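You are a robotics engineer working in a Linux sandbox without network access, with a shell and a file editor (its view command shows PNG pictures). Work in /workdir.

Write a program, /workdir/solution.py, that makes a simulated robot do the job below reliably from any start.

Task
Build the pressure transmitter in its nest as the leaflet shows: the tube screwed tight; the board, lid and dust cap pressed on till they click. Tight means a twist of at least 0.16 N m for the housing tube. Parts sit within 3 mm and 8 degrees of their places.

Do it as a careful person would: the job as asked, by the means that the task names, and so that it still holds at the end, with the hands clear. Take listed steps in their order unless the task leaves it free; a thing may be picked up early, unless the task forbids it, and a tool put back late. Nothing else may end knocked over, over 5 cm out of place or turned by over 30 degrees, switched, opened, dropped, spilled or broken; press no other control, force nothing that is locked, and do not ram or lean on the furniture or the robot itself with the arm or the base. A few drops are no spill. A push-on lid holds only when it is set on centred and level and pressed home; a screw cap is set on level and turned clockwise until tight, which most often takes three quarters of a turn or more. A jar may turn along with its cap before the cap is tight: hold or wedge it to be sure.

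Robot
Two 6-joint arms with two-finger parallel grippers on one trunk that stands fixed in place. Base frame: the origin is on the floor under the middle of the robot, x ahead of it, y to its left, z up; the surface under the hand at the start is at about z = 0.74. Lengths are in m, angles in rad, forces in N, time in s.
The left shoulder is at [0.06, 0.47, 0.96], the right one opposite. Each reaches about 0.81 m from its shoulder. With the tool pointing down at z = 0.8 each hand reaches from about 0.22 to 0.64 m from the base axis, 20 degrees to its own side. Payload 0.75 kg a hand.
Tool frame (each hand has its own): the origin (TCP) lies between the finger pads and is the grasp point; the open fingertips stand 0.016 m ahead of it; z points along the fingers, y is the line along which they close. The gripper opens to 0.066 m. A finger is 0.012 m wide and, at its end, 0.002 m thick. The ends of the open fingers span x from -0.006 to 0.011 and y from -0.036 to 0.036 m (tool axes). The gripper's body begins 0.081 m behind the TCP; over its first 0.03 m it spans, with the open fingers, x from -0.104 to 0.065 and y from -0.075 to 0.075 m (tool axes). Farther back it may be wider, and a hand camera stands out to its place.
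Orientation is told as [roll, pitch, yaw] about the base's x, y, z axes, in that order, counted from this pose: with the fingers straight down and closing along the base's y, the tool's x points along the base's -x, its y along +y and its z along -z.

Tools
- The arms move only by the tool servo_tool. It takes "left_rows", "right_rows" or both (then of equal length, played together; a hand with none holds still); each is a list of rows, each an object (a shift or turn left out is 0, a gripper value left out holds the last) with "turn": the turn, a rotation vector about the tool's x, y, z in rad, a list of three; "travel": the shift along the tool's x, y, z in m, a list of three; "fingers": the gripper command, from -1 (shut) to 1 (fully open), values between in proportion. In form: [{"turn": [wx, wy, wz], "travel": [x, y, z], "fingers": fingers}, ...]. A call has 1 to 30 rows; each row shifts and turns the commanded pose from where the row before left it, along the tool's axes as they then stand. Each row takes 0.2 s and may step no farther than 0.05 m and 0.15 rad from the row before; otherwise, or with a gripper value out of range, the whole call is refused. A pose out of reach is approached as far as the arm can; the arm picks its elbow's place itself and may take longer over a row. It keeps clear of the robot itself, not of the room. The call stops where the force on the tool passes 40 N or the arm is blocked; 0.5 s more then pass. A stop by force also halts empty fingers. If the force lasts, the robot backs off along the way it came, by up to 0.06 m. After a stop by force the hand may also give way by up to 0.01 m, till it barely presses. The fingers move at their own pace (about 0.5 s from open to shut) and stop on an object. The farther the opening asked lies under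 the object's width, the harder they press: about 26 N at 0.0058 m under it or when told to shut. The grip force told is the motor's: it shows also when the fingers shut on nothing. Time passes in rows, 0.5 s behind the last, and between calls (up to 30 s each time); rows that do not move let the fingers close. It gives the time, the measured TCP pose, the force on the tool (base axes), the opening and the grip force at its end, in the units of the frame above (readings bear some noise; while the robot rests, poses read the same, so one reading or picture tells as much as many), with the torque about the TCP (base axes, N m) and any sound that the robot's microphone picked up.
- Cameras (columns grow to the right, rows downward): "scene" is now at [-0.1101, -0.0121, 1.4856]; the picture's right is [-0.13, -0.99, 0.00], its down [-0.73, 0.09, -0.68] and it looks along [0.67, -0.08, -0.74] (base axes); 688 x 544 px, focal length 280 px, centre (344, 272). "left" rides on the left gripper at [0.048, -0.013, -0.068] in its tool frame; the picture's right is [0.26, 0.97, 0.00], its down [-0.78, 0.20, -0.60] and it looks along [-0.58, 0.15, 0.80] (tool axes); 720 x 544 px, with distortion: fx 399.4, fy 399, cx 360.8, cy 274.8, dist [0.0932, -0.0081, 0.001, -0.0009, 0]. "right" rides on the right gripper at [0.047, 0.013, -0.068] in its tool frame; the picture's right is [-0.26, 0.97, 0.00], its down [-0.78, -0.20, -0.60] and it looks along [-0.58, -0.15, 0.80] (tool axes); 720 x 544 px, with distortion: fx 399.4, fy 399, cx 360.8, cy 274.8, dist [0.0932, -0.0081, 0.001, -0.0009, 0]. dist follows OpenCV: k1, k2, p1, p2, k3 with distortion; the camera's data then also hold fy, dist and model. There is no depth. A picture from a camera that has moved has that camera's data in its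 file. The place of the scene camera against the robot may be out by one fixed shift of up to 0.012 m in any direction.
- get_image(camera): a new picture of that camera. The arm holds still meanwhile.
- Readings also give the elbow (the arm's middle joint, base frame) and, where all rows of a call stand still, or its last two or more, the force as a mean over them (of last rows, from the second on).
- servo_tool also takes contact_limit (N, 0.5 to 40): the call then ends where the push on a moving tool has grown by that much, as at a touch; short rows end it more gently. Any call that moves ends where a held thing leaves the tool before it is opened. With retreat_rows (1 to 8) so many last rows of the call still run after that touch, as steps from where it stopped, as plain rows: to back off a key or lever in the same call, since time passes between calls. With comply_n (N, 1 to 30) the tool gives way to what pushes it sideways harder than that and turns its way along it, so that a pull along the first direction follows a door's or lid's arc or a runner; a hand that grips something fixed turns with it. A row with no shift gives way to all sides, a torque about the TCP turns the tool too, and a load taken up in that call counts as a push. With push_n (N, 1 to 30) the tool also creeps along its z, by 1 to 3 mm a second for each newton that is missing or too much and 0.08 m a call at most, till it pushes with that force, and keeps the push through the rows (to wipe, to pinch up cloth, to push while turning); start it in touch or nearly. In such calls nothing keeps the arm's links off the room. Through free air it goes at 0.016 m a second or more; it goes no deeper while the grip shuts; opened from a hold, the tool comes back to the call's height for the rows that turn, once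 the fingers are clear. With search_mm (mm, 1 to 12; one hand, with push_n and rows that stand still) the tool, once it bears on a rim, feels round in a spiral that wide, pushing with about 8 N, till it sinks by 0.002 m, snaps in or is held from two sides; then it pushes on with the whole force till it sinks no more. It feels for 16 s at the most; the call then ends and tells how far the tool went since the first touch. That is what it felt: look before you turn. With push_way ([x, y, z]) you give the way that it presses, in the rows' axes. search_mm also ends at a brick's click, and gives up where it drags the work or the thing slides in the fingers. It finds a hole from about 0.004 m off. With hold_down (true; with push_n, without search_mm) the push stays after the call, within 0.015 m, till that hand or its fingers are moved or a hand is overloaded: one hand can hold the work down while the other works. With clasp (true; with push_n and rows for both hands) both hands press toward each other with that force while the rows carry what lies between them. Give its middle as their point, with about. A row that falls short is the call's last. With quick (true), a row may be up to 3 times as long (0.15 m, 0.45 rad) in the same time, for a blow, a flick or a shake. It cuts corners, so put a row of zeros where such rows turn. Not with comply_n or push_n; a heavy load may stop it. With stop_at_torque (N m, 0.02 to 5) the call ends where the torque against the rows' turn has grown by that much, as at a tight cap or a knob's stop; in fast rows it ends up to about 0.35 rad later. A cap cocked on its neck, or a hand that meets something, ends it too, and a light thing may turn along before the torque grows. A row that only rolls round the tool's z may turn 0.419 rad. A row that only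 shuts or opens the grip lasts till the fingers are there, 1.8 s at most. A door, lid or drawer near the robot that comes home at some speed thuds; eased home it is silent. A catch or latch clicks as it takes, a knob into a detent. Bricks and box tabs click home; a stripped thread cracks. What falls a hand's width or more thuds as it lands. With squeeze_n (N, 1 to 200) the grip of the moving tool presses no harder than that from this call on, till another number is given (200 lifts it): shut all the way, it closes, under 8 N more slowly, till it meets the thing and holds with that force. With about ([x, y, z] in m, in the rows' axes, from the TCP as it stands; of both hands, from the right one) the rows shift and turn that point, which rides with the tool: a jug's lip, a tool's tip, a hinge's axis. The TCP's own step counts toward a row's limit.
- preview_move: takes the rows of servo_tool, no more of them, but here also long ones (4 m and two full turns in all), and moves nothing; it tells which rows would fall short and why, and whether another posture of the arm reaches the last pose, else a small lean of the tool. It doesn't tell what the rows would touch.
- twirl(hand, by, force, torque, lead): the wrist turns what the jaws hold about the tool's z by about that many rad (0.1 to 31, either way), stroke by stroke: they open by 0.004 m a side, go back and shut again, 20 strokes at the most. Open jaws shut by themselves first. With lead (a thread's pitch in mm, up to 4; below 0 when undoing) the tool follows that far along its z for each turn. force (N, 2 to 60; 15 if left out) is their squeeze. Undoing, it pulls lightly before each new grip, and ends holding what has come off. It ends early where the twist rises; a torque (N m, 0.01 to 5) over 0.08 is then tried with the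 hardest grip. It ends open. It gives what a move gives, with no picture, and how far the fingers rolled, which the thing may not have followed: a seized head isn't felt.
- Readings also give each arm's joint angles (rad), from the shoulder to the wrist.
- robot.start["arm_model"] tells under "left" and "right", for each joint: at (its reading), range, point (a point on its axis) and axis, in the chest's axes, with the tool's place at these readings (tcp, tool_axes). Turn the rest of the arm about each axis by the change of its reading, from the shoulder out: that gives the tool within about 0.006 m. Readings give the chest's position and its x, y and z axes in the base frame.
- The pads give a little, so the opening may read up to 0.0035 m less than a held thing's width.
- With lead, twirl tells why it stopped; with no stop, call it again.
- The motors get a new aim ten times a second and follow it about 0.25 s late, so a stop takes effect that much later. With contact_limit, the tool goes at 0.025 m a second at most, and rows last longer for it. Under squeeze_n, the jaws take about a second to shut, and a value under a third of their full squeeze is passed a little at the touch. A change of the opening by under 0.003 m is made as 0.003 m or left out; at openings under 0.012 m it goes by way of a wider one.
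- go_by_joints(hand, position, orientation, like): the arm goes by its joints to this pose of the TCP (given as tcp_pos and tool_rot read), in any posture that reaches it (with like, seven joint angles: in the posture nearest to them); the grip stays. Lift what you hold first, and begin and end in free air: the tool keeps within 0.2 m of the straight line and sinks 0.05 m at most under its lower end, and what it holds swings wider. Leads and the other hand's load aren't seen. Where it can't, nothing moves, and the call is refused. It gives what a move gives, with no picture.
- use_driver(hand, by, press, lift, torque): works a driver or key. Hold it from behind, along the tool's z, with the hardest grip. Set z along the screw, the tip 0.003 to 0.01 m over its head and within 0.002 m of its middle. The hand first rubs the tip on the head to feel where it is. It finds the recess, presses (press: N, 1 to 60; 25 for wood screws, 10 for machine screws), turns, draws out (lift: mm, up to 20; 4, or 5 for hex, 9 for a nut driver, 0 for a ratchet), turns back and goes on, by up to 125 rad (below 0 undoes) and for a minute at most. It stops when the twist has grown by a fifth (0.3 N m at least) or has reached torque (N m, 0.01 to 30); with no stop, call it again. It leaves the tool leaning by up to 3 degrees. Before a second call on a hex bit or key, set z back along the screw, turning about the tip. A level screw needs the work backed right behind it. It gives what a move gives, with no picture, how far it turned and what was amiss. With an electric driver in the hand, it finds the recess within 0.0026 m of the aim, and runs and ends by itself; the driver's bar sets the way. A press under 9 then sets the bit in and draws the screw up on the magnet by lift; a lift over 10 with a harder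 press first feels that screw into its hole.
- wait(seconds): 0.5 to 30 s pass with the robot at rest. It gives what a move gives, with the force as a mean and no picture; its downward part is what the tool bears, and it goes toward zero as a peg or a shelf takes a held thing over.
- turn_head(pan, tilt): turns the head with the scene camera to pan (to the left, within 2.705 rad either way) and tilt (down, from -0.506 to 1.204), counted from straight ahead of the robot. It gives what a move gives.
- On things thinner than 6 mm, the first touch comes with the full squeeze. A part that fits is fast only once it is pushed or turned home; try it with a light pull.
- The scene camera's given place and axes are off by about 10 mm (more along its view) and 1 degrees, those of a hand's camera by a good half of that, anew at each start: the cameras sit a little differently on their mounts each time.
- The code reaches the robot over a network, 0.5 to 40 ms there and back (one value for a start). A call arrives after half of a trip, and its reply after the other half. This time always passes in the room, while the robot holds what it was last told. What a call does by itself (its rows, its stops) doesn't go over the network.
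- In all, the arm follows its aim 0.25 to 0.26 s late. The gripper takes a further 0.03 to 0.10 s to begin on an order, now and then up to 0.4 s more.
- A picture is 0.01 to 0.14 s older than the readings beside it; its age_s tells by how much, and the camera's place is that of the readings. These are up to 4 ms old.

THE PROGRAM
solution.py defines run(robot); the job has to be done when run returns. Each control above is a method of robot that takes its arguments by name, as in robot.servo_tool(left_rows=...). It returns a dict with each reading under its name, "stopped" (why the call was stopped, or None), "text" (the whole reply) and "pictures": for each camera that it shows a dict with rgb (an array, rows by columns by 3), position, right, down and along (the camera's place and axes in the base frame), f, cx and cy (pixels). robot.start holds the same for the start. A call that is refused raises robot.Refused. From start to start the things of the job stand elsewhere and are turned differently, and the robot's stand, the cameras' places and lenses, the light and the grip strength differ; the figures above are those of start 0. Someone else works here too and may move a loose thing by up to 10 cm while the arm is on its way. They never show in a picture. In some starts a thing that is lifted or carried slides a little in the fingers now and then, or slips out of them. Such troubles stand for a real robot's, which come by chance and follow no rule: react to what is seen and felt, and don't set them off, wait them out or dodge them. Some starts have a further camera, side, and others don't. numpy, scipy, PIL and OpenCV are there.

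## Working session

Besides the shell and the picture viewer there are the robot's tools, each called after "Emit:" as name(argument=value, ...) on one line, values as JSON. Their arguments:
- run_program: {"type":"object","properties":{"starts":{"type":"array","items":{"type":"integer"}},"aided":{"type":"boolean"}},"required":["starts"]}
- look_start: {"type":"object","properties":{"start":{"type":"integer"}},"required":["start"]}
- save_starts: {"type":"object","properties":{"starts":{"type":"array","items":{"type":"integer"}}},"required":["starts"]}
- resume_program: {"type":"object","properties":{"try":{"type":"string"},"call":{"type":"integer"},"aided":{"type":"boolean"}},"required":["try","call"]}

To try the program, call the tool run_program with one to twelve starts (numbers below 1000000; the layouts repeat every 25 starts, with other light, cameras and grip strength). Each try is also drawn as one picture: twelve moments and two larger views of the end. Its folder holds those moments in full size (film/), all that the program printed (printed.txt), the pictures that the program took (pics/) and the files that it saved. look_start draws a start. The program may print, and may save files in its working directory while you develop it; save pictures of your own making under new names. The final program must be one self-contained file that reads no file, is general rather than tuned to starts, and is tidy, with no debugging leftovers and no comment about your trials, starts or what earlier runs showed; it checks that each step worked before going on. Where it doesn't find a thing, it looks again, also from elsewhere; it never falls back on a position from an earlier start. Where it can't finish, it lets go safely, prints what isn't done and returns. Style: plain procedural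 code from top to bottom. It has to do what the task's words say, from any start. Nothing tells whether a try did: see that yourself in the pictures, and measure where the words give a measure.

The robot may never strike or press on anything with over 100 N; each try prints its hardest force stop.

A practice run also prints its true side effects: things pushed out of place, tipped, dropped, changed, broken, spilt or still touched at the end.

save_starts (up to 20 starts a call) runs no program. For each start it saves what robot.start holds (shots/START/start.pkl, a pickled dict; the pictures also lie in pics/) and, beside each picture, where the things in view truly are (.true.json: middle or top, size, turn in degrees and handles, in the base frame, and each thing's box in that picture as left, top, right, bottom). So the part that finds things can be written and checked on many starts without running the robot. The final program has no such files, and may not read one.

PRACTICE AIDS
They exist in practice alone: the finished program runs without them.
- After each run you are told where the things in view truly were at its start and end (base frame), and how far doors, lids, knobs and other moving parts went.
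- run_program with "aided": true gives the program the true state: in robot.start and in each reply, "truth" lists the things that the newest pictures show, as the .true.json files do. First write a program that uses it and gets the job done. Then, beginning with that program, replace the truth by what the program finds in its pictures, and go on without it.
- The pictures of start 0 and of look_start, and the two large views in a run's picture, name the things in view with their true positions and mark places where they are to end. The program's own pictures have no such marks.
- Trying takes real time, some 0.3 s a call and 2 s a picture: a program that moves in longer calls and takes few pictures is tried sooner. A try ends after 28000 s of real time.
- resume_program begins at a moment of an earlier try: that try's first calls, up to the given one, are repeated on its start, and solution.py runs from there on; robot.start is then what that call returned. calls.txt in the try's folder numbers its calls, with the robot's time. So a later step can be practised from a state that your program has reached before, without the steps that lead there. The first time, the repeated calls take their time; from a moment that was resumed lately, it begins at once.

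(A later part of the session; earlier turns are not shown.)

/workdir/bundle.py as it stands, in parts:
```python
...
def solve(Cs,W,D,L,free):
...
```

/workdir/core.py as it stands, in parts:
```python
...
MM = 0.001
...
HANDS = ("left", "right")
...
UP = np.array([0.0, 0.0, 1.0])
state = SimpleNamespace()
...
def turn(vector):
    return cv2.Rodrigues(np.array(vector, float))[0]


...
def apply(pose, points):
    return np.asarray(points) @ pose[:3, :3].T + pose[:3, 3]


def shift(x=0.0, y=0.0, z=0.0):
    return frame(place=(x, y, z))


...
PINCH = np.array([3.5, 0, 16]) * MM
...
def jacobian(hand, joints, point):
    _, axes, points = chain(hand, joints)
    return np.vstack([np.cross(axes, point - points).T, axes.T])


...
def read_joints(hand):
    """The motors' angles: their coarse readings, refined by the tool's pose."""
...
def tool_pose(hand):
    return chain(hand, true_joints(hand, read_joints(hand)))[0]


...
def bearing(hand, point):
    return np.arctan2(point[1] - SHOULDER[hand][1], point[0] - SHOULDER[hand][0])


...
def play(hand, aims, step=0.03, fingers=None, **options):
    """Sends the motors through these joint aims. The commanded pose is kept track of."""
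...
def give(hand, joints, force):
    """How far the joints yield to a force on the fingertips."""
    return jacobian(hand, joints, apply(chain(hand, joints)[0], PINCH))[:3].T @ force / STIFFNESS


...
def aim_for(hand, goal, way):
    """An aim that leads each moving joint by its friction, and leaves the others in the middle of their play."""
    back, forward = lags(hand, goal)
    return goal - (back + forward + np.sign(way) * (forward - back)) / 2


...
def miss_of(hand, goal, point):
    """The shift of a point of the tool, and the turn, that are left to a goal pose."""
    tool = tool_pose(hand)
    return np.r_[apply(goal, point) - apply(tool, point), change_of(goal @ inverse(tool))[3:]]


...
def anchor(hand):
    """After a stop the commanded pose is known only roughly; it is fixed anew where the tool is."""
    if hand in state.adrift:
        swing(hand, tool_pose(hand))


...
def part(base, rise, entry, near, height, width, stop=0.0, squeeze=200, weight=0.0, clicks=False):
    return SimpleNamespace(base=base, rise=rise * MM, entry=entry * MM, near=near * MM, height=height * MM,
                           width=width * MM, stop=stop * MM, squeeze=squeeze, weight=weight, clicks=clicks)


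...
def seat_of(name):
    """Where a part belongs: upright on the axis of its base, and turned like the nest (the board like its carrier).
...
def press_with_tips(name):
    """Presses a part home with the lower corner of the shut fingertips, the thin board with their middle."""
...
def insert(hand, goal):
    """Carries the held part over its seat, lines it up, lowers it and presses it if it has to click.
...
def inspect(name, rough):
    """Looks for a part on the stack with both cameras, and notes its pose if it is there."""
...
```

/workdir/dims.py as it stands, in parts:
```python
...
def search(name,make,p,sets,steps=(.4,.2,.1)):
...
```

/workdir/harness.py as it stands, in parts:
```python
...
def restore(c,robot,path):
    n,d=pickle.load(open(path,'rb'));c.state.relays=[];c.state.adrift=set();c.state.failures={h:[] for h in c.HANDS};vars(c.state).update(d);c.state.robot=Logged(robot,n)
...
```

```bash
cd /workdir && cat harness.py expt.py; grep -l "settle.*False" runs/06*/log.txt; grep -h "settle.*False" runs/06*/log.txt | cut -c1-200
```

```text
"""Development harness: logs replies for replay, draws fits, keeps checkpoints."""
import pickle, cv2, numpy as np, sys, time, os, zlib
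np.set_printoptions(precision=2,suppress=True,linewidth=220)
class Logged:
    def __init__(s,robot,n=0):
        s.robot=robot;s.start=robot.start;s.Refused=robot.Refused;s.n=n;s.f=open('replies.pkl','wb');s.truth={}
        s.keep('start',{},robot.start)
    def keep(s,name,kw,r):
        if isinstance(r,dict) and 'pictures' in r and name not in('get_image','start'): r={k:v for k,v in r.items() if k!='pictures'}
        pickle.dump((name,kw,r,),s.f);s.f.flush()
        if isinstance(r,dict):
            t=r.get('truth') or []
            for x in (t['things'] if isinstance(t,dict) else t): s.truth[x['name']]=x
    def __getattr__(s,name):
        def call(**kw):
            s.n+=1
            try: r=getattr(s.robot,name)(**kw)
            except s.Refused as e:
                s.keep(name,kw,str(e));print('REFUSED',name,e);raise
            s.keep(name,kw,r)
            if isinstance(r,dict) and 'heard:' in r.get('text',''): log(s.n,'HEARD',r['text'].partition('heard:')[2].split('\n')[0])
            return r
        return call
def load(path):
    out=[];f=open(path,'rb')
    while True:
        try: out.append(pickle.load(f))
        except EOFError: return out
class Replay:
    class Refused(Exception): pass
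        s.log=load(path);s.start=s.log[0][2];s.i=0
    def __getattr__(s,name):
        def call(**kw):
            s.i+=1
            if s.i>=len(s.log): raise SystemExit('end of log')
            n,k,r=s.log[s.i]
            if n!=name: raise SystemExit(f'replay differs at {s.i}: {n} vs {name}')
            if isinstance(r,str): raise s.Refused(r)
            return r
        return call
def overlay(c,view,bodies,pose=None,screens=(),size=None,scale=1):
    from types import SimpleNamespace
    v=SimpleNamespace(**vars(view));v.pose=view.pose if pose is None else pose
    im=v.rgb[...,::-1].copy();x0=y0=0
    if size:
        m=c.pixels_of(v,c.middle_of(*bodies[0]));x0=int(np.clip(m[0]-size/2,0,im.shape[1]-size));y0=int(np.clip(m[1]-size/2,0,im.shape[0]-size));im=im[y0:y0+size,x0:x0+size]
    im=cv2.resize(im,None,fx=scale,fy=scale,interpolation=cv2.INTER_CUBIC)
    for i,(n,p) in enumerate(bodies):
        pts,ways=c.outline(v,n,p,[b for j,b in enumerate(bodies) if j!=i]+list(screens),4)
        if not len(pts): continue
        px,ac=c.edge_pixels(v,pts,ways);off,cl=c.snap(v,px,ac,2)
        for q,o,k in zip(px,off,cl):
            q=((q-[x0,y0]+.5)*scale-.5).round().astype(int);cv2.circle(im,(int(q[0]),int(q[1])),1 if scale>1 else 0,(0,255,255) if k>.1 and abs(o)<1 else (255,0,255),-1)
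    return im[::-1,::-1].copy()
def instrument(c):
    fit=c.fit;os.makedirs('fits',exist_ok=True)
    def drawn(views,bodies,*a,**k):
        cams=fit(views,bodies,*a,**k);drawn.n+=1
        if getattr(c.state,'quiet',False) or sys._getframe(1).f_code.co_name=='sought' or (sys._getframe(1).f_code.co_name=='fit_stack' and a[0][0]==6) or sys._getframe(1).f_code.co_name=='place_camera': return cams
        ims=[overlay(c,v,[(b.name,b.pose) for b in bodies],cam.pose,k.get('screens',()),320,2) for v,cam in zip(views,cams)]
        im=np.hstack(ims);cv2.putText(im,' '.join(f'{b.name} {b.support:.2f}/{b.count}' for b in bodies),(5,20),0,.6,(0,255,255),2)
        cv2.imwrite(f'fits/{c.state.robot.n:04d}_{drawn.n:03d}_{bodies[0].name}.jpg',im);return cams
    drawn.n=0;c.fit=drawn
    sought=c.sought
    def shown(views,body,screens):
        b=sought(views,body,screens);drawn.n+=1
        if sys._getframe(1).f_code.co_name!='fit_stack':
            im=np.hstack([overlay(c,v,[(b.name,b.pose)],None,screens,320,2) for v in views]);cv2.putText(im,f'{b.name} {b.support:.2f}/{b.count}',(5,20),0,.6,(0,255,255),2)
            cv2.imwrite(f'fits/{c.state.robot.n:04d}_{drawn.n:03d}_{b.name}.jpg',im)
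        return b
    c.sought=shown
def checkpoint(c,tag):
    d={k:v for k,v in vars(c.state).items() if k!='robot'};d['sightings']=[type(v)(**{k:x for k,x in vars(v).items() if k in('hand','joints','seen_from','white')}) for v in d['sightings']];d['reply']={k:v for k,v in d['reply'].items() if k!='pictures'}
    pickle.dump((c.state.robot.n,d),open(f'ck_{tag}.pkl','wb'));log(f'== checkpoint {tag} after call {c.state.robot.n}')
def restore(c,robot,path):
    n,d=pickle.load(open(path,'rb'));c.state.relays=[];c.state.adrift=set();c.state.failures={h:[] for h in c.HANDS};vars(c.state).update(d);c.state.robot=Logged(robot,n)
NAMES={'pressure port':'port','sealing gasket':'gasket','measuring cell':'cell','board carrier':'carrier','circuit board':'board','housing tube':'tube','connector lid':'lid','dust cap':'cap','parts holder':'holder','transmitter leaflet':'leaflet'}
LOG=None
def log(*a):
    global LOG
    if LOG is None: LOG=open('log.txt','w')
    print(*a,file=LOG,flush=True)
def compare(c,truth,out=print):
    for t in truth.values():
        n=NAMES.get(t['name'])
        if n in c.state.things:
            p=c.state.things[n];lean=np.degrees(c.lean_of(p));yaw=np.degrees(c.yaw_of(p) if lean<45 else np.arctan2(p[1,2],p[0,2]))
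            per=360 if lean>45 else c.PERIOD.get(n,1e-9)
            out(f"{n:8s}",np.array(t['centre']),(c.middle_of(n)-t['centre'])*1000,'lean %.1f/%s'%(lean,t['tilt']),'dyaw %.1f'%c.wrap(yaw-t['yaw'],per))

def rel(c,nm,pose):
    return (c.change_of(c.inverse(c.nearest_turn(nm,c.seat_of(nm),pose))@pose)*1000).round(1)
def truth_of(c,nm):
    for k,t in c.state.robot.truth.items():
        if NAMES.get(k)==nm: return f"TRUE {(np.array(t['centre'])*1000).round().astype(int)} yaw {t['yaw']} tilt {t['tilt']}"
    return ''
def trace(c,*names):
    for n in names:
        def wrap(f,n):
            def g(*a,**k):
                st=c.state;h=a[0] if a and isinstance(a[0],str) and a[0] in c.HANDS else a[0].hand if n=='pick' else None;x='';n0=st.robot.n
                try: r=f(*a,**k)
                except (c.Lost,c.Stuck) as e:
                    log(st.robot.n,n,h or '','RAISED',repr(e),f'w{c.opening(h)*1000:.1f}' if h else '');raise
                if n=='settle': x=f"{st.robot.n-n0} calls {(c.miss_of(a[0],a[1],a[2] if len(a)>2 else c.PINCH)*1000).round(1)}"
                if n=='inch': x=f"{(c.miss_of(a[0],a[1],a[2])*1000).round(1)} z{c.apply(c.tool_pose(h),a[2])[2]*1000:.1f} push {a[3] if len(a)>3 else 0:.0f} F{st.reply[h+'_wrist_force']} w{c.opening(h)*1000:.1f}"
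                if n=='bear': x=f"{a[1:]} z{c.apply(c.tool_pose(h),c.PINCH)*1000} F{st.reply[h+'_wrist_force']} twist {c.twist(h):.2f} w{c.opening(h)*1000:.1f}"
                if n=='lower': x=f"{st.robot.n-n0} calls left {r*1000:.1f}";
                if n=='gauge':
                    nm=st.held[h][0];x=f"rel {rel(c,nm,c.held_pose(h))} intool {c.apply(st.held[h][1],[0,0,c.PARTS[nm].height])*1000} axis {(st.held[h][1][:3,2]*1000).round()} sup {st.support:.2f}"
                if n=='fit_stack': st.support=r.support;return r
                if n=='inspect': x=f"{a[0]} rel {rel(c,a[0],st.things[a[0]])} sup {st.support:.2f} {truth_of(c,a[0])}"
                if n=='set_fingers':
                    if a[1]>0: return r
                    x=f"-> {c.opening(h)*1000:.1f} {st.reply[h+'_gripper_force']}N"
                if n in('resight','examine','find'):
                    nm=a[1] if n=='resight' else a[0];x=f"{nm} {bool(r)} "+(f"{c.middle_of(nm)*1000} lean {np.degrees(c.lean_of(st.things[nm])):.0f} " if nm in st.things else '')+truth_of(c,nm)
                if n=='plan' and np.isinf(r.cost): x=f"{a[0]} NO GRIP"
                elif n=='plan': x=f"{r.name} cost {r.cost:.2f} {r.hand} relay {r.relay} q {c.solve_joints(r.hand,st.things[r.name]@r.grip['tool'])} {c.solve_joints(r.hand,r.goal@r.grip['tool'])} w{r.grip['width']*1000:.0f} skew {r.skew:.2f}"
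                if n in('travel','glide','play') and r: return r
                if n=='play': x=(st.reply['stopped'] or st.reply['text'][-300:])[:300].replace('\n',' ')
                if n in('fasten','note_built'): x=a[0]
                log(st.robot.n,n,h or '',r if isinstance(r,(bool,np.bool_)) and n!='resight' else '',x)
                if n=='note_built': checkpoint(c,a[0])
                if n=='take_stock': compare(c,st.robot.truth,log);checkpoint(c,'stock')
                return r
            return g
        setattr(c,n,wrap(getattr(c,n),n))
ALL='inch settle bear lower gauge fit_stack inspect set_fingers resight examine find plan travel glide play watch pick line_up insert set_down empty press_with_tips is_tight screw_tube fasten note_built take_stock roll_clear'.split()
def tv(c,r,name):
    r.get_image(camera='scene')
    for k,t in r.truth.items():
        if NAMES.get(k) in name: log('TRUTH',k,t['centre'],t['yaw'],t['tilt'],t.get('foot_top_z'))
import sys; sys.path.insert(0,'/workdir')
import core as c, harness as H, numpy as np, pickle, traceback
from core import *
MODE='@MODE@'
def run(robot):
    H.restore(c,robot,'/workdir/runs/057_start98/ck_board.pkl');state.reply=robot.start;H.instrument(c);H.trace(c,*H.ALL,'scan')
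    ud=c.upside_down
    def shown(views,pose):
        H.log('upside',[[round(float(round_tube(v,e,COLLAR).line),3) for v in views] for e in (pose,pose@END_FOR_END)]);return ud(views,pose)
    c.upside_down=shown
    try:
        if MODE=='flip': state.things['tube']=state.things['tube']@END_FOR_END
        else:
            m=plan_move('tube',state.things['tube'],free_rests('tube',int(MODE)),0.03);H.log('cost',m.cost)
            c.pick(m);c.set_down(m.hand,m.goal);park(*HANDS);H.tv(c,state.robot,['tube']);state.relays.clear()
            c.locate('tube',m.start,VIEWPOINTS[0])
        for wish in VIEWPOINTS*3:
            if missing() and missing()[0]=='tube': c.mount(missing()[0],wish)
    except Exception: H.log(traceback.format_exc())
    H.log('END',state.built)
runs/066_start135/log.txt
774 settle left False 20 calls [-20.6   7.6 -76.3  23.   31.8  -0.6]
```

```bash
cd /workdir && cat > solution.py <<'E'
def run(robot):
    print(robot.start['stopped']); print(robot.start['text'])
E
sed -n 736,746p runs/066_start135/calls.txt
```

```text
736 1068.7 s servo_tool
737 1069.6 s servo_tool
738 1070.5 s servo_tool
739 1071.8 s servo_tool
740 1073.2 s servo_tool
741 1074.5 s servo_tool
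742 1075.9 s servo_tool
743 1077.2 s servo_tool
744 1078.3 s servo_tool
745 1081.0 s servo_tool
746 1082.2 s servo_tool
```

Emit:
resume_program(try="066_start135", call=743, aided=true)

```text
start 135: the program ran to its end; ended at 1077 s after 0 calls; force stops 0; side effects: tx dust is still touched; picture: runs/067_start135/film.png
truly, at the start (base frame, m): pressure port middle [0.56, 0.168, 0.766], turned -15.0 degrees; sealing gasket middle [0.471, 0.292, 0.772], turned -66.0 degrees; measuring cell middle [0.376, 0.083, 0.747], turned -26.0 degrees; board carrier middle [0.586, 0.069, 0.752], turned 56.0 degrees; circuit board middle [0.486, 0.26, 0.781], turned -66.0 degrees; housing tube middle [0.587, -0.164, 0.761], turned -130.0 degrees; connector lid middle [0.361, 0.144, 0.754], turned -175.0 degrees; dust cap middle [0.355, -0.178, 0.748], turned -100.0 degrees; parts holder middle [0.467, 0.301, 0.757], turned -66.0 degrees
truly, at the end (base frame, m): pressure port middle [0.5, 0.1, 0.777], turned -31.0 degrees; sealing gasket middle [0.5, 0.099, 0.797], turned -90.0 degrees; board carrier middle [0.5, 0.099, 0.819], turned 93.0 degrees; circuit board middle [0.5, 0.099, 0.836], turned -87.0 degrees; housing tube middle [0.5, 0.1, 0.825], turned -142.0 degrees; connector lid middle [0.5, 0.1, 0.873], turned -173.0 degrees; dust cap middle [0.5, 0.099, 0.885], turned -101.0 degrees; parts holder middle [0.467, 0.301, 0.757], turned -65.0 degrees; transmitter leaflet middle [0.782, 0.107, 0.873], turned -84.0 degrees
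None
clock: 1077.2
left_tcp_pos: [0.5058, 0.0872, 0.914]
left_tool_rot: [-0.026, -0.326, -0.626]
left_wrist_force: [-9.9, 8.7, 0.5]
left_torque: [-0.13, -0.17, -0.01]
left_opening: 0.0
left_gripper_force: 21.9
left_joint angles: [0.709, 0.653, 0.0, 1.117, 0.0, 1.047, 0.079]
left_elbow: [0.234, 0.321, 1.1621]
right_tcp_pos: [0.293, -0.4515, 1.0003]
right_tool_rot: [0.016, 0.028, 0.113]
right_wrist_force: [1.3, -0.3, -0.9]
right_torque: [-0.02, 0.07, -0.02]
right_opening: 0.0659
right_gripper_force: 0.0
right_joint angles: [0.066, -0.374, 0.0, 2.15, 0.014, 1.395, -0.049]
right_elbow: [0.0058, -0.474, 1.261]
left joints allow a turn about the tool's z of: [3.142, -2.967]
chest position: [0.0, 0.0, 0.9599]
chest axes: [[1.0, 0.0, 0.0], [0.0, 1.0, 0.0], [0.0, 0.0, 1.0]]
head pan, tilt: [0.0, 0.949]
```

```bash
cd /workdir && grep -n "[-+*/&|]= " core.py | grep -v "==" | cut -c1-170; cat src/80_handle.py
```

```text
290:        rows += [{"travel": move[:3].tolist(), "turn": move[3:].tolist()} for move in moves]
297:        state.clicks += any(sound in state.reply["text"].partition("heard:")[2] for sound in ("snap", "click"))
364:        free &= np.abs(move) >= MM * np.array(least)
365:    move /= max(1, np.abs(move).max() / 0.12)
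471:        solids += [np.vstack(arm), apply(tool, hand_points(OPEN))]
622:        covered[near] |= (enter < leave) & (leave > 0) & (enter < 1 - 0.2 * MM / length[near])
649:    along /= np.linalg.norm(along, axis=1)[:, None] + 1e-12
746:            normal += rates.T @ (rates * weight[:, None])
747:            pull += rates.T @ (weight * offset)
748:            body.count += len(points)
749:            body.support += np.sum((clear > 0.1) & (np.abs(offset) < 1.0))
756:        body.support /= max(body.count, 1)
866:        seen *= 1 - cv2.dilate(shadow(view, other, pose, corner, cell, size, height), disc_of(2 * cell, cell))
898:            found += [(0.8 * score, mouth @ inverse(top) @ end) for end in ends]
970:    way /= np.linalg.norm(way, axis=1)[:, None]
992:            normal += rates.T @ (rates * weight[:, None])
993:            pull += rates.T @ (weight * offset)
1011:        out += [white @ (errors[hand][12:] - change) for hand, (change, white) in state.seat.items()]
1079:            count += sight_nest(view)
1132:        seen &= ~hidden(name, place, eye, ring, 3 * MM)
1133:    seen &= in_picture(view, pixels_of(view, ring))
1166:        guesses += [(score, *aligned(view, name, pose @ spin(roll * DEG), (0,), 32, others)) for roll in rolls]
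1307:        yaw += wrap(yaw_of(base) - yaw, np.pi)
1340:        ways += [(PINCH, MM * np.array([x, 0, 18]), 7.9 * MM, 5) for x in (-12.1, 12.1)]
1379:        cost[able] += (strain(hand, tools[able]) + strain(hand, shift(z=lift) @ tools[able])) / 2
1389:        cost[able] += np.where(free, 0, np.inf) + 1.5 * (far < least - MM) + 5 * cramped
1453:            onward += [5 + plan_move(name, rest, rests, 0.03, onward).cost for rest in more]
1570:    in_tool[1, 3] -= apply(in_tool, [0, 0, PARTS[name].height])[1]
1605:            stalls += 1
1743:        aim += 0.7 * np.linalg.solve(rates, miss * [1, 1, 0, 1, 1, 1])
1953:        costs += 0.01 * np.minimum(strain(hand, rests @ inverse(in_tool)), 99)

# ---------------------------------------------------------------- picking up and setting down

def nearest_turn(name, goal, pose):
    """The goal, turned about its axis as near to a pose as the part's symmetry allows."""
    turned = change_of(inverse(goal) @ pose)[5]
    return goal @ spin(turned - (wrap(turned, PERIOD[name] * DEG) if name in PERIOD else 0))


def top_of(name):
    return apply(state.things[name], SHAPES[name].corners)[:, 2].max()


def resight(view, name):
    """Measures a resting part again from close by. Tells whether it is still there."""
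    if name in state.on_holder:
        holder = sought([view], unknown("holder", state.things["holder"], (3, 3, 2, 0.4, 0.4, 2)), things_but("holder"))
        if holder.support < 0.5:
            return False
        state.things["holder"] = holder.pose
        for rider in state.on_holder:
            state.things[rider] = holder.pose @ ON_HOLDER[rider]
        body = unknown(name, state.things[name], (0.7, 0.7, 0.3, 1, 1, 1.5))
        fit([view], [body], (4, 3, 2, 2), things_but(name))
    else:
        pose = state.things[name]
        if on_bench(name):
            pose = shift(z=BENCH - apply(pose, SHAPES[name].corners)[:, 2].min()) @ pose
        pose = aligned(view, name, pose, (0,), 16, things_but(name))[1]
        body = sought([view], at_rest(name, pose, 2, 3), things_but(name))
    if body.support < 0.35 or body.count < 30:
        return False
    state.things[name] = body.pose
    return True


def holds(hand):
    return hand in state.held and abs(opening(hand) - state.gripped[hand]) < max(2.5 * MM, 0.25 * state.gripped[hand])


def check_hold(hand):
    if not holds(hand):
        raise Lost


def held_pose(hand):
    return tool_pose(hand) @ state.held[hand][1]


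def pick(move):
    """Measures a part from above and from close by, takes it with the move's grip and lifts it."""
    def around():
        return skewed(name, state.things[name], move.skew) @ move.grip["tool"]

    def above():
        return shift(z=top_of(name) + 12 * MM - apply(around(), PINCH)[2]) @ around()

    def clear(tool, width):
        return reachable(hand, tool) and headroom(heights, tool, hand_points(width), 5 * MM) > 4 * MM

    hand, name, width = move.hand, move.name, move.grip["width"]
    heights, wide, ready = height_map((name,)), min(OPEN, width + 0.036), OPEN if move.skew else width + GAP
    wide = wide if clear(above(), wide) else ready
    start = next((tool for tool in (above() @ shift(z=-0.035), shift(z=0.02) @ above()) if clear(tool, wide)), above())
    park(OTHER[hand])
    set_fingers(hand, wide)
    if not (travel(hand, start) and resight(look(hand), name)
            and glide(hand, above(), 0.01) and resight(look(hand), name)):
        raise Lost
    set_fingers(hand, ready)
    if not (settle(hand, above()) and glide(hand, shift(z=2 * MM) @ around(), 0.008)
            and settle(hand, around(), within=0.5 * MM)):
        raise Lost
    set_fingers(hand, 0, PARTS[name].squeeze)
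    if not -4.5 * MM < opening(hand) - width < 2 * MM:
        raise Lost
    tool = tool_pose(hand)
    in_tool = inverse(tool) @ skewed(name, state.things.pop(name), move.skew)
    in_tool[1, 3] -= apply(in_tool, [0, 0, PARTS[name].height])[1]
    state.held[hand], state.gripped[hand] = (name, in_tool), opening(hand)
    state.on_holder.discard(name)
    glide(hand, shift(z=0.03) @ tool, 0.006)
    check_hold(hand)


def carry(hand, pose):
    if not travel(hand, pose @ inverse(state.held[hand][1])):
        raise Lost
    check_hold(hand)


def lower(hand, goal, near):
    """Lowers the held part along the upright through a goal pose, and returns the height that is left.

    It ends at the goal, at a click, where the part slides off to the side, or where it is held up: near the goal
    at once, higher up only after a light push.
    """
    name, in_tool = state.held[hand]
    foot, tool = in_tool[:3, 3], goal @ inverse(in_tool)
    left = lowest = -miss_of(hand, tool, foot)[2]
    clicks, stalls, known = state.clicks, 0, state.lag_change[hand]
    while left > -1.5 * MM * (PARTS[name].stop == 0) + 0.4 * MM and state.clicks == clicks:
        if stalls >= (3 if left < near else 5):
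            break
        if not inch(hand, shift(z=left - 2 * MM) @ tool, foot, (0, 0, 2, 3, 4)[stalls], stalls == 0):
            break
        miss = miss_of(hand, tool, foot)
        left = -miss[2]
        if stalls > 1 and np.linalg.norm(miss[:2]) > 3.5 * MM:
            break
        if left < lowest - 0.5 * MM:
            lowest, stalls, known = left, 0, state.lag_change[hand]
        else:
            stalls += 1
            if stalls == 2:
                state.lag_change[hand] = known
    check_hold(hand)
    return left


def let_go(hand):
    """Opens the fingers and draws them up, clear of what they held."""
    name, lift = None, 0.04
    if hand in state.held:
        name = state.held[hand][0]
        state.things[name] = held_pose(hand)
        lift = max(top_of(name) + 15 * MM - apply(tool_pose(hand), PINCH)[2], 0.02)
        del state.held[hand]
    set_fingers(hand, min(OPEN, opening(hand) + GAP))
    glide(hand, raised(hand, tool_pose(hand), lift), 0.008)


def set_down(hand, goal):
    carry(hand, shift(z=0.03) @ goal)
    glide(hand, shift(z=8 * MM) @ goal @ inverse(state.held[hand][1]), 0.008)
    lower(hand, shift(z=-3 * MM) @ goal, 9 * MM)
    bear(hand, 0.5)
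    state.relays.append(state.held[hand][0])
    let_go(hand)


def roll_clear(name):
    """Rolls a lying part toward the side with more room, with a fingertip on its back. Tells whether there is a way."""
    def appeal(way):
        return min(height_at(room_around(name), top + 0.025 * way), 0.03) - 0.002 * way[0] * np.sign(top[0] - 0.4)

    top, across = np.r_[middle_of(name)[:2], top_of(name) - 4 * MM], np.cross(state.things[name][:3, 2], UP)
    hand, way = nearer_hand(top), max((across, -across), key=appeal)
    for behind in MM * np.array([8, 3, -2]) if leaning(state.things[name]) else ():
        starts = np.array([slanted(heading * DEG, slant * DEG, top - behind * way) @ shift(*-lower_corner(slant))
                           for heading in range(0, 360, 15) for slant in range(-60, 61, 6)])
        strokes = np.array([shift(z=0.02) @ starts, starts, shift(*0.045 * way) @ starts])
        free = (headroom(height_map((name,)), strokes, hand_points(0), 4 * MM) > 0) & off_plate(strokes, 4 * MM)
        costs = np.where(free, strain(hand, strokes), np.inf).sum(0)
        if np.isfinite(costs.min()):
            above, start, end = strokes[:, costs.argmin()]
            park(OTHER[hand])
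            set_fingers(hand, 0)
            if travel(hand, above) and settle(hand, above, within=MM) and glide(hand, start, 0.004):
                glide(hand, end, 0.003)
            glide(hand, raised(hand, tool_pose(hand), 0.03), 0.008)
            return True
    return False
```

```bash
cd /workdir && cat > t51.py <<'E'
import glob,re,sys,collections,numpy as np
rows=[]
for f in sorted(sum([glob.glob(f'runs/{p}/log.txt') for p in sys.argv[1:]],[])):
    L=open(f).read().split('\n');part='port';order='stock port gasket cell carrier board tube lid cap end'.split();out=[]
    last=None;snap=False;xy=None
    for l in L:
        m=re.match(r'== checkpoint (\w+)',l)
        if m: part=order[order.index(m[1])+1];continue
        w=l.split()
        if len(w)<2 or not w[0].isdigit(): continue
        n=int(w[0])
        if w[1] in('inch','lower','gauge'): last=n
        if w[1]=='HEARD' and 'snap' in l: snap=True
        if w[1]=='bear' and '(0,)' in l: xy=np.array(re.search(r'z\[(.*?)\]',l)[1].split(),float)
        if w[1]=='bear' and '(1,)' in l: k=n-last-1;d=np.linalg.norm((np.array(re.search(r'z\[(.*?)\]',l)[1].split(),float)-xy)[:2])
        if w[1] in('insert','press_with_tips') and part in('board','lid','cap') and 'RAISED' not in l:
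            out.append(f"{part[0]}{'T' if w[1]!='insert' else ''}:{2+2*k if k else 0}N{'+' if snap else '-'}{d:.0f}");snap=False
    print(f.split('/')[1],' '.join(out))
E
python3 t51.py '064*' '065*' '066*'
```

```text
064_start103 
064_start104 b:8N+1 l:12N+2 c:12N-5 cT:20N-22 cT:8N-13 c:10N-2 cT:14N+5
064_start105 b:4N+1 l:14N+2 c:12N-1 cT:14N+1
064_start106 b:8N+1 l:12N+2 c:12N+1
064_start107 b:8N+1 l:12N+3 c:8N+2
064_start108 b:6N+1 l:16N+1 c:12N+1
064_start109 b:6N+0 l:18N+1 c:12N-1 cT:12N+2
064_start110 b:0N+0 l:14N+1 c:12N+1
064_start111 b:10N+2 l:10N+1 c:12N-1 cT:12N+2
064_start112 b:0N+1 l:22N+0 c:12N-4 cT:12N+0
064_start113 b:8N+2 l:14N+2 c:12N-0 cT:14N+0
064_start114 b:0N+0 l:16N+2 c:12N-1 cT:16N+6
065_start103 b:12N+1 l:10N+1 c:10N-1 cT:12N+1
065_start115 b:0N+1 l:18N+0 c:12N+1
065_start116 b:8N+2 l:16N+1 c:12N+1
065_start117 b:6N+1 l:10N+1 c:12N-1 cT:16N+3
065_start118 b:8N+1 l:12N+1 c:12N+1
065_start119 
065_start120 b:8N+1 l:16N+1 c:12N+0
065_start121 b:4N+1 l:14N+3 c:12N-1 cT:16N+3
065_start122 b:12N+0 l:20N+1 c:12N+1
065_start123 b:6N+2 l:16N+1 c:10N-1 cT:14N+3
065_start124 b:8N+1 l:16N+0 c:12N-3 cT:12N+1
065_start125 b:8N+1 l:20N+1 c:10N-2 cT:14N+1
066_start119 b:10N+1 l:14N+1 c:12N-0 cT:10N+4
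066_start126 b:0N+0 l:18N+1 c:12N-1 cT:16N+1
066_start127 b:0N+1 l:20N-4 lT:12N+1 c:12N-1 cT:16N+4
066_start128 b:0N+1 l:10N+2 c:12N-1 cT:10N+2
066_start129 b:8N+2 l:12N+1 c:12N-2 cT:16N+1
066_start130 b:6N+1 l:10N+2 c:12N-4 cT:14N+2
066_start131 b:6N+1 l:12N+4 c:12N+1
066_start132 b:4N+2 l:14N+1 c:10N+1
066_start133 b:8N+0 l:14N+1 c:12N-1 cT:12N+2
066_start134 b:8N+1 l:18N+1 c:12N-1 cT:12N+2
066_start135 b:12N+1 l:8N+0 c:12N-2 cT:12N-19 cT:12N-19 c:8N-1 cT:14N+5
066_start136 b:8N+1 l:8N+1 c:12N-0 cT:16N+1
```

```bash
cd /workdir && grep -n "insert left\|insert right\|press_with" runs/064_start104/log.txt | tail -6; cat > exp2.py <<'E'
import sys; sys.path.insert(0,'/workdir')
import core as c, harness as H, numpy as np, pickle, traceback
from core import *
def run(robot):
    H.restore(c,robot,'/workdir/runs/@RUN@/ck_lid.pkl');state.reply=robot.start
    for h in HANDS: state.aim[h]=read_joints(h);state.adrift.add(h);anchor(h)
    def press(hand, strongest):
        clicks, start, joints = state.clicks, tool_pose(hand), read_joints(hand)
        rates = jacobian(hand, joints, apply(start, PINCH))
        aim = aim_for(hand, joints, np.array([0, 1, 0, 0, 0, 0]));b=bearing(hand,start[:3,3]);R=turn([0,0,-b]);out=[]
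        for push in range(4, strongest + 1, 2):
            miss = miss_of(hand, start, PINCH)
            if state.clicks > clicks or miss[2] > 4 * MM or np.linalg.norm(miss[:2]) > 5 * MM:
                break
            aim = aim + G * np.linalg.solve(rates, miss * W)
            if not play(hand, [aim + give(hand, joints, -push * UP)] * 3 + [aim], 0.045):
                out.append('STOP '+str(state.reply['stopped']));break
            m=-miss_of(hand,start,PINCH);out.append('%d:%.1f,%.1f,%.1f/%.0f'%(push,*(R@m[:3]*1000),(R@m[3:])[1]*1000)+('SNAP' if state.clicks>clicks else ''))
        print(G,W,hand,' '.join(out))
    c.press=press
    try:
        inspect('cap',shift(z=1.6*MM)@seat_of('cap'))
        for G,W in [(0.7,[1,1,0,1,1,1]),(0.7,[1,1,0,1,1,1]),(0,[0]*6),(0.7,[1,1,0,0,0,0])]+[(0.7,[1,1,0,1,1,1]),(0,[0]*6),(0.7,[1,1,0,0,0,0])]*2:
            press_with_tips('cap')
    except Exception: traceback.print_exc()
E
sed 's/@RUN@/066_start135/' exp2.py > solution.py
```

```text
553:741 insert right  
608:810 insert right  
641:858 press_with_tips right  
662:889 press_with_tips right  
699:941 insert left  
732:985 press_with_tips left  
```

Emit:
resume_program(try="066_start135", call=703, aided=false)

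```text
start 135: the program ran to its end; ended at 1408 s after 294 calls; force stops 4, the hardest at 42 N; side effects: none; picture: runs/068_start135/film.png
truly, at the start (base frame, m): pressure port middle [0.56, 0.168, 0.766], turned -15.0 degrees; sealing gasket middle [0.471, 0.292, 0.772], turned -66.0 degrees; measuring cell middle [0.376, 0.083, 0.747], turned -26.0 degrees; board carrier middle [0.586, 0.069, 0.752], turned 56.0 degrees; circuit board middle [0.486, 0.26, 0.781], turned -66.0 degrees; housing tube middle [0.587, -0.164, 0.761], turned -130.0 degrees; connector lid middle [0.361, 0.144, 0.754], turned -175.0 degrees; dust cap middle [0.355, -0.178, 0.748], turned -100.0 degrees; parts holder middle [0.467, 0.301, 0.757], turned -66.0 degrees
truly, at the end (base frame, m): pressure port middle [0.5, 0.1, 0.777], turned -30.0 degrees; housing tube middle [0.5, 0.1, 0.825], turned -141.0 degrees; connector lid middle [0.5, 0.1, 0.873], turned -172.0 degrees; dust cap middle [0.5, 0.1, 0.883], turned -100.0 degrees; parts holder middle [0.467, 0.301, 0.757], turned -65.0 degrees; transmitter leaflet middle [0.782, 0.107, 0.873], turned -84.0 degrees
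 14:0.9,0.3,-0.1/3 16:-0.7,0.5,0.2/12 18:0.1,0.3,-0.1/5 20:-0.3,0.3,0.0/6 22:-0.1,-0.2,-0.0/10 24:0.2,-1.1,0.1/6 26:0.3,-1.0,-0.1/9 28:-0.5,-1.1,-0.1/6 30:0.1,-1.0,0.1/4 STOP stopped in row 4 (left hand): the force on the tool passed its limit at 41 N (the readings are from after the stop); the commanded pose is now the measured one
0.7 [1, 1, 0, 1, 1, 1] left 4:-0.1,-0.0,0.2/6 6:-0.2,0.0,0.0/4 8:1.0,0.4,0.2/-3 10:-0.8,0.2,0.3/1 12:-0.9,0.1,0.2/-2 14:-2.2,-0.0,0.2/5 16:2.1,0.7,0.7/-5 18:1.4,0.5,0.6/0 20:-0.8,0.1,0.1/3 22:-1.1,0.2,0.0/1 24:0.3,0.1,0.6/-2 26:-0.0,-0.2,0.3/-2 28:0.4,-0.0,0.5/-1 30:0.6,0.0,0.5/3 STOP stopped in row 4 (left hand): the force on the tool passed its limit at 42 N (the readings are from after the stop); the commanded pose is now the measured one
0 [0, 0, 0, 0, 0, 0] left 4:-0.4,-0.1,0.0/2 6:-0.2,-0.0,-0.1/4 8:-0.4,-0.0,-0.1/5 10:-0.4,-0.0,-0.2/5 12:-0.1,-0.0,-0.1/3 14:0.0,-0.0,-0.1/-1 16:-1.0,-0.0,-0.0/10 18:-0.2,-0.0,-0.3/6 20:0.6,-0.1,-0.0/10 22:0.8,-0.1,-0.2/10 24:0.8,-0.2,-0.3/5 26:0.8,-0.1,-0.3/5 28:0.6,-0.2,-0.3/-3 30:-2.0,-0.6,-0.1/13 32:0.1,-0.1,0.2/10
0.7 [1, 1, 0, 0, 0, 0] left 4:0.5,-0.2,0.0/1 6:-1.1,-0.0,-0.1/6 8:0.6,-0.1,0.1/0 10:-0.9,-0.5,-0.2/8 12:0.3,-0.1,-0.1/2 14:-1.6,-0.3,0.2/4 16:-0.3,-0.5,0.0/10 18:0.6,-0.5,-0.1/14 20:0.0,-0.4,-0.2/8 22:-0.0,-0.6,-0.3/8 24:0.8,-0.7,-0.3/3 26:-0.2,-0.6,-0.4/-2 28:-0.9,-0.3,-0.1/6 30:-0.1,-0.2,-0.1/15 32:1.5,0.5,0.1/8
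0.7 [1, 1, 0, 1, 1, 1] left 4:0.0,-0.1,0.0/2 6:0.0,0.0,-0.2/2 8:1.0,0.1,-0.0/-5 10:-0.3,-0.1,-0.1/3 12:0.9,-0.0,0.1/-4 14:-0.6,-0.2,-0.2/8 16:-0.1,-0.1,-0.4/1 18:-2.3,-0.6,0.2/3 20:-0.0,-0.2,0.2/-0 22:0.8,1.0,0.2/-7 24:1.4,2.0,0.1/0 26:1.2,1.7,0.2/-5 28:0.2,-0.0,0.4/8 30:0.1,-0.3,-0.1/4 STOP stopped in row 5 (left hand): the force on the tool passed its limit at 40 N (the readings are from after the stop); the commanded pose is now the measured one
0 [0, 0, 0, 0, 0, 0] left 4:-0.4,-0.0,-0.1/3 6:1.3,0.1,-0.1/-3 8:1.5,0.1,-0.1/-4 10:0.9,0.1,-0.2/-2 12:-0.1,0.1,-0.3/2 14:-1.7,-0.5,0.1/3 16:-0.8,-0.4,-0.2/2 18:-1.6,-0.4,-0.2/3 20:0.6,-0.3,-0.2/1 22:2.2,-0.3,-0.2/-2 24:1.5,-0.3,-0.2/-3 26:-0.3,1.9,0.2/3 28:-1.3,1.1,-0.2/5 30:0.6,1.4,-0.1/-1 32:-0.7,0.9,-0.3/5
0.7 [1, 1, 0, 0, 0, 0] left 4:0.1,0.0,-0.5/0 6:1.0,0.2,-0.1/-3 8:1.0,0.0,-0.3/-2 10:1.0,0.0,-0.5/-2 12:2.3,0.2,-0.5/-10 14:-1.7,-0.4,-0.2/0 16:-1.4,-0.4,-0.3/4 18:-1.8,-0.1,0.4/10 20:2.4,0.5,-0.0/-6 22:-1.6,-0.1,-0.9/-4 24:-0.8,-0.1,-0.6/7 26:-0.7,-0.1,-0.8/1 28:-2.4,-0.4,-0.3/9 30:-0.1,0.2,-0.4/6 32:1.7,0.7,-0.4/2
```

```bash
cd /workdir && head -5 runs/068_start135/printed.txt | cut -c1-330; sed -i 's/range(4, strongest + 1, 2)/range(4, 29, 2)/; s/\]\*2:/]*1:/' exp2.py; sed 's/@RUN@/064_start104/' exp2.py > solution.py
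```

```text
0.7 [1, 1, 0, 1, 1, 1] left 4:0.8,-0.2,0.4/2 6:2.2,0.5,0.0/-4 8:0.3,0.4,-0.1/-2 10:-0.7,0.0,0.1/-1 12:-2.7,-0.0,0.6/2 14:-1.2,0.3,0.1/3 16:0.4,0.2,-0.8/2SNAP
0.7 [1, 1, 0, 1, 1, 1] left 4:-0.4,0.0,-0.2/1 6:-0.6,0.0,-0.3/3 8:0.4,0.1,-0.2/1 10:1.2,0.3,-0.2/1 12:1.5,0.2,-0.2/-3 14:-0.1,-0.0,-0.2/-7 16:-3.6,-0.8,0.5/10 18:-1.5,0.6,1.4/5 20:1.1,1.6,-0.0/-10 22:0.7,1.5,-0.1/4 24:0.6,0.6,0.0/-1 26:0.6,0.1,-0.2/-2 28:-2.4,-2.7,0.5/5 30:-0.3,-2.3,0.2/2 32:1.1,-0.4,-0.1/2
0 [0, 0, 0, 0, 0, 0] left 4:0.1,-0.0,0.0/-0 6:0.0,-0.0,0.0/3 8:0.4,-0.0,0.2/4 10:0.8,0.0,0.3/5 12:2.2,0.3,0.3/-1 14:0.5,0.1,0.1/5 16:0.5,0.1,0.2/5 18:1.3,0.3,0.4/0 20:0.7,0.3,0.1/-0 22:0.3,0.1,0.0/2 24:0.5,0.1,0.1/-1 26:-0.8,-0.3,0.4/6 28:-0.5,-0.2,0.2/5 30:-0.2,-0.1,0.2/4 STOP stopped in row 5 (left hand): the force on the tool
0.7 [1, 1, 0, 0, 0, 0] left 4:-0.0,0.1,-0.1/1 6:-0.1,0.0,-0.2/1 8:-0.2,0.1,0.0/4 10:-0.4,0.1,-0.1/6 12:-0.6,0.1,0.2/5 14:0.9,0.3,-0.1/3 16:-0.7,0.5,0.2/12 18:0.1,0.3,-0.1/5 20:-0.3,0.3,0.0/6 22:-0.1,-0.2,-0.0/10 24:0.2,-1.1,0.1/6 26:0.3,-1.0,-0.1/9 28:-0.5,-1.1,-0.1/6 30:0.1,-1.0,0.1/4 STOP stopped in row 4 (left hand): the forc
0.7 [1, 1, 0, 1, 1, 1] left 4:-0.1,-0.0,0.2/6 6:-0.2,0.0,0.0/4 8:1.0,0.4,0.2/-3 10:-0.8,0.2,0.3/1 12:-0.9,0.1,0.2/-2 14:-2.2,-0.0,0.2/5 16:2.1,0.7,0.7/-5 18:1.4,0.5,0.6/0 20:-0.8,0.1,0.1/3 22:-1.1,0.2,0.0/1 24:0.3,0.1,0.6/-2 26:-0.0,-0.2,0.3/-2 28:0.4,-0.0,0.5/-1 30:0.6,0.0,0.5/3 STOP stopped in row 4 (left hand): the force on t
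```

Emit:
resume_program(try="064_start104", call=810, aided=false)

```text
start 104: the program ran to its end; ended at 1381 s after 203 calls; force stops 1, the hardest at 40 N; side effects: none; picture: runs/069_start104/film.png
truly, at the start (base frame, m): pressure port middle [0.465, 0.31, 0.766], turned 5.0 degrees; sealing gasket middle [0.556, 0.259, 0.772], turned -84.0 degrees; measuring cell middle [0.65, 0.239, 0.747], turned 136.0 degrees; board carrier middle [0.558, 0.391, 0.752], turned -36.0 degrees; circuit board middle [0.559, 0.224, 0.781], turned -84.0 degrees; housing tube middle [0.474, 0.115, 0.761], turned -97.0 degrees; connector lid middle [0.375, -0.188, 0.754], turned 160.0 degrees; dust cap middle [0.607, -0.261, 0.748], turned -76.0 degrees; parts holder middle [0.555, 0.269, 0.757], turned -84.0 degrees
truly, at the end (base frame, m): pressure port middle [0.55, 0.05, 0.777], turned 150.0 degrees; housing tube middle [0.55, 0.05, 0.825], turned 99.0 degrees; connector lid middle [0.55, 0.05, 0.873], turned -93.0 degrees; dust cap middle [0.55, 0.05, 0.883], turned -2.0 degrees; parts holder middle [0.556, 0.269, 0.757], turned -84.0 degrees; transmitter leaflet middle [0.839, 0.107, 0.873], turned -83.0 degrees
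0.7 [1, 1, 0, 1, 1, 1] left 4:1.3,-0.1,0.5/-0 6:0.8,0.1,0.2/3 8:1.1,0.2,-0.3/-6 10:-1.2,-0.2,0.2/7 12:0.8,-0.1,0.0/-2 14:-0.7,-0.1,-0.2/3 16:-1.6,-0.1,-1.2/8SNAP
0.7 [1, 1, 0, 1, 1, 1] left 4:-0.5,0.1,-0.1/4 6:2.1,0.5,0.5/-2 8:1.1,0.1,0.1/-8 10:-2.4,-0.0,0.2/11 12:0.8,0.1,0.5/-7 14:-0.4,-0.2,0.3/-1 16:1.6,0.2,0.5/-2 18:-0.9,-0.3,-0.0/8 20:-1.4,-0.4,0.2/3 22:-0.3,-0.0,0.6/-2 24:1.8,0.6,0.5/0 26:0.9,0.3,0.2/-1 28:1.0,0.3,0.1/-1
0 [0, 0, 0, 0, 0, 0] left 4:-0.7,-0.0,-1.0/8 6:-0.0,-0.0,-1.0/8 8:1.9,0.1,-1.1/6 10:2.2,0.2,-1.3/3 12:3.4,0.2,-1.0/-5 14:1.9,0.1,-1.3/-2 16:1.1,-0.1,-1.1/0 18:0.9,-0.1,-1.0/0 20:-0.0,-0.0,-0.9/10 22:1.0,-0.0,-0.9/12 24:2.7,0.4,-1.2/-5 26:0.5,0.2,-0.9/8 STOP stopped in row 5 (left hand): the force on the tool passed its limit at 40 N (the readings are from after the stop); the commanded pose is now the measured one
0.7 [1, 1, 0, 0, 0, 0] left 4:-0.0,0.0,-0.1/0 6:0.0,-0.0,-0.0/1 8:0.4,0.3,-0.1/-1 10:1.4,0.5,0.3/-7 12:-0.4,0.5,0.1/-5 14:1.1,0.7,0.1/-5 16:1.1,0.7,-0.2/-12 18:-1.0,0.2,-0.1/-4 20:-1.3,0.1,-0.1/5 22:1.3,0.3,0.4/-1 24:0.2,0.2,0.4/-2 26:-1.1,-0.7,-0.0/0 28:0.0,-1.1,-0.1/-4
0.7 [1, 1, 0, 1, 1, 1] left 4:-0.1,0.0,-0.0/1 6:0.9,-0.1,-0.1/-6 8:0.3,-0.2,-0.2/-5 10:-1.2,-0.3,-0.2/10 12:0.9,0.3,0.1/1 14:1.3,0.3,0.1/-1 16:1.3,0.4,-0.1/-10 18:-1.8,-0.3,0.2/9 20:-0.7,-0.2,0.1/5 22:-0.2,-0.0,-0.1/0 24:-0.5,-0.1,0.4/-0 26:0.3,0.1,0.5/2 28:0.1,0.0,0.2/-5
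0 [0, 0, 0, 0, 0, 0] left 4:0.5,0.0,0.2/-2 6:-0.2,0.1,-0.0/3 8:1.7,-0.1,-0.2/-0 10:1.3,-0.1,-0.4/-8 12:-0.8,-0.8,-0.0/0 14:0.3,-1.2,0.1/-2 16:1.4,-1.6,0.6/-4 18:1.7,-1.6,-0.2/-3 20:-0.1,-0.1,0.4/2 22:-0.7,-0.6,-0.1/2 24:0.7,-0.7,1.6/-1 26:1.0,-0.8,-0.3/-1 28:0.5,-0.2,0.6/4
0.7 [1, 1, 0, 0, 0, 0] left 4:0.4,0.0,-0.0/1 6:1.3,0.2,-0.1/-2 8:0.5,0.1,0.1/3 10:-0.7,-0.2,0.0/3 12:-0.0,-0.2,0.1/3 14:0.9,-0.4,0.0/-3 16:-2.3,-0.5,-0.0/2 18:1.5,-0.3,-0.3/2 20:1.7,0.5,0.6/-5 22:-0.3,0.7,0.7/5 24:2.3,1.5,0.5/-0 26:-3.2,0.7,-0.1/-2 28:-1.3,0.2,-0.1/7
```

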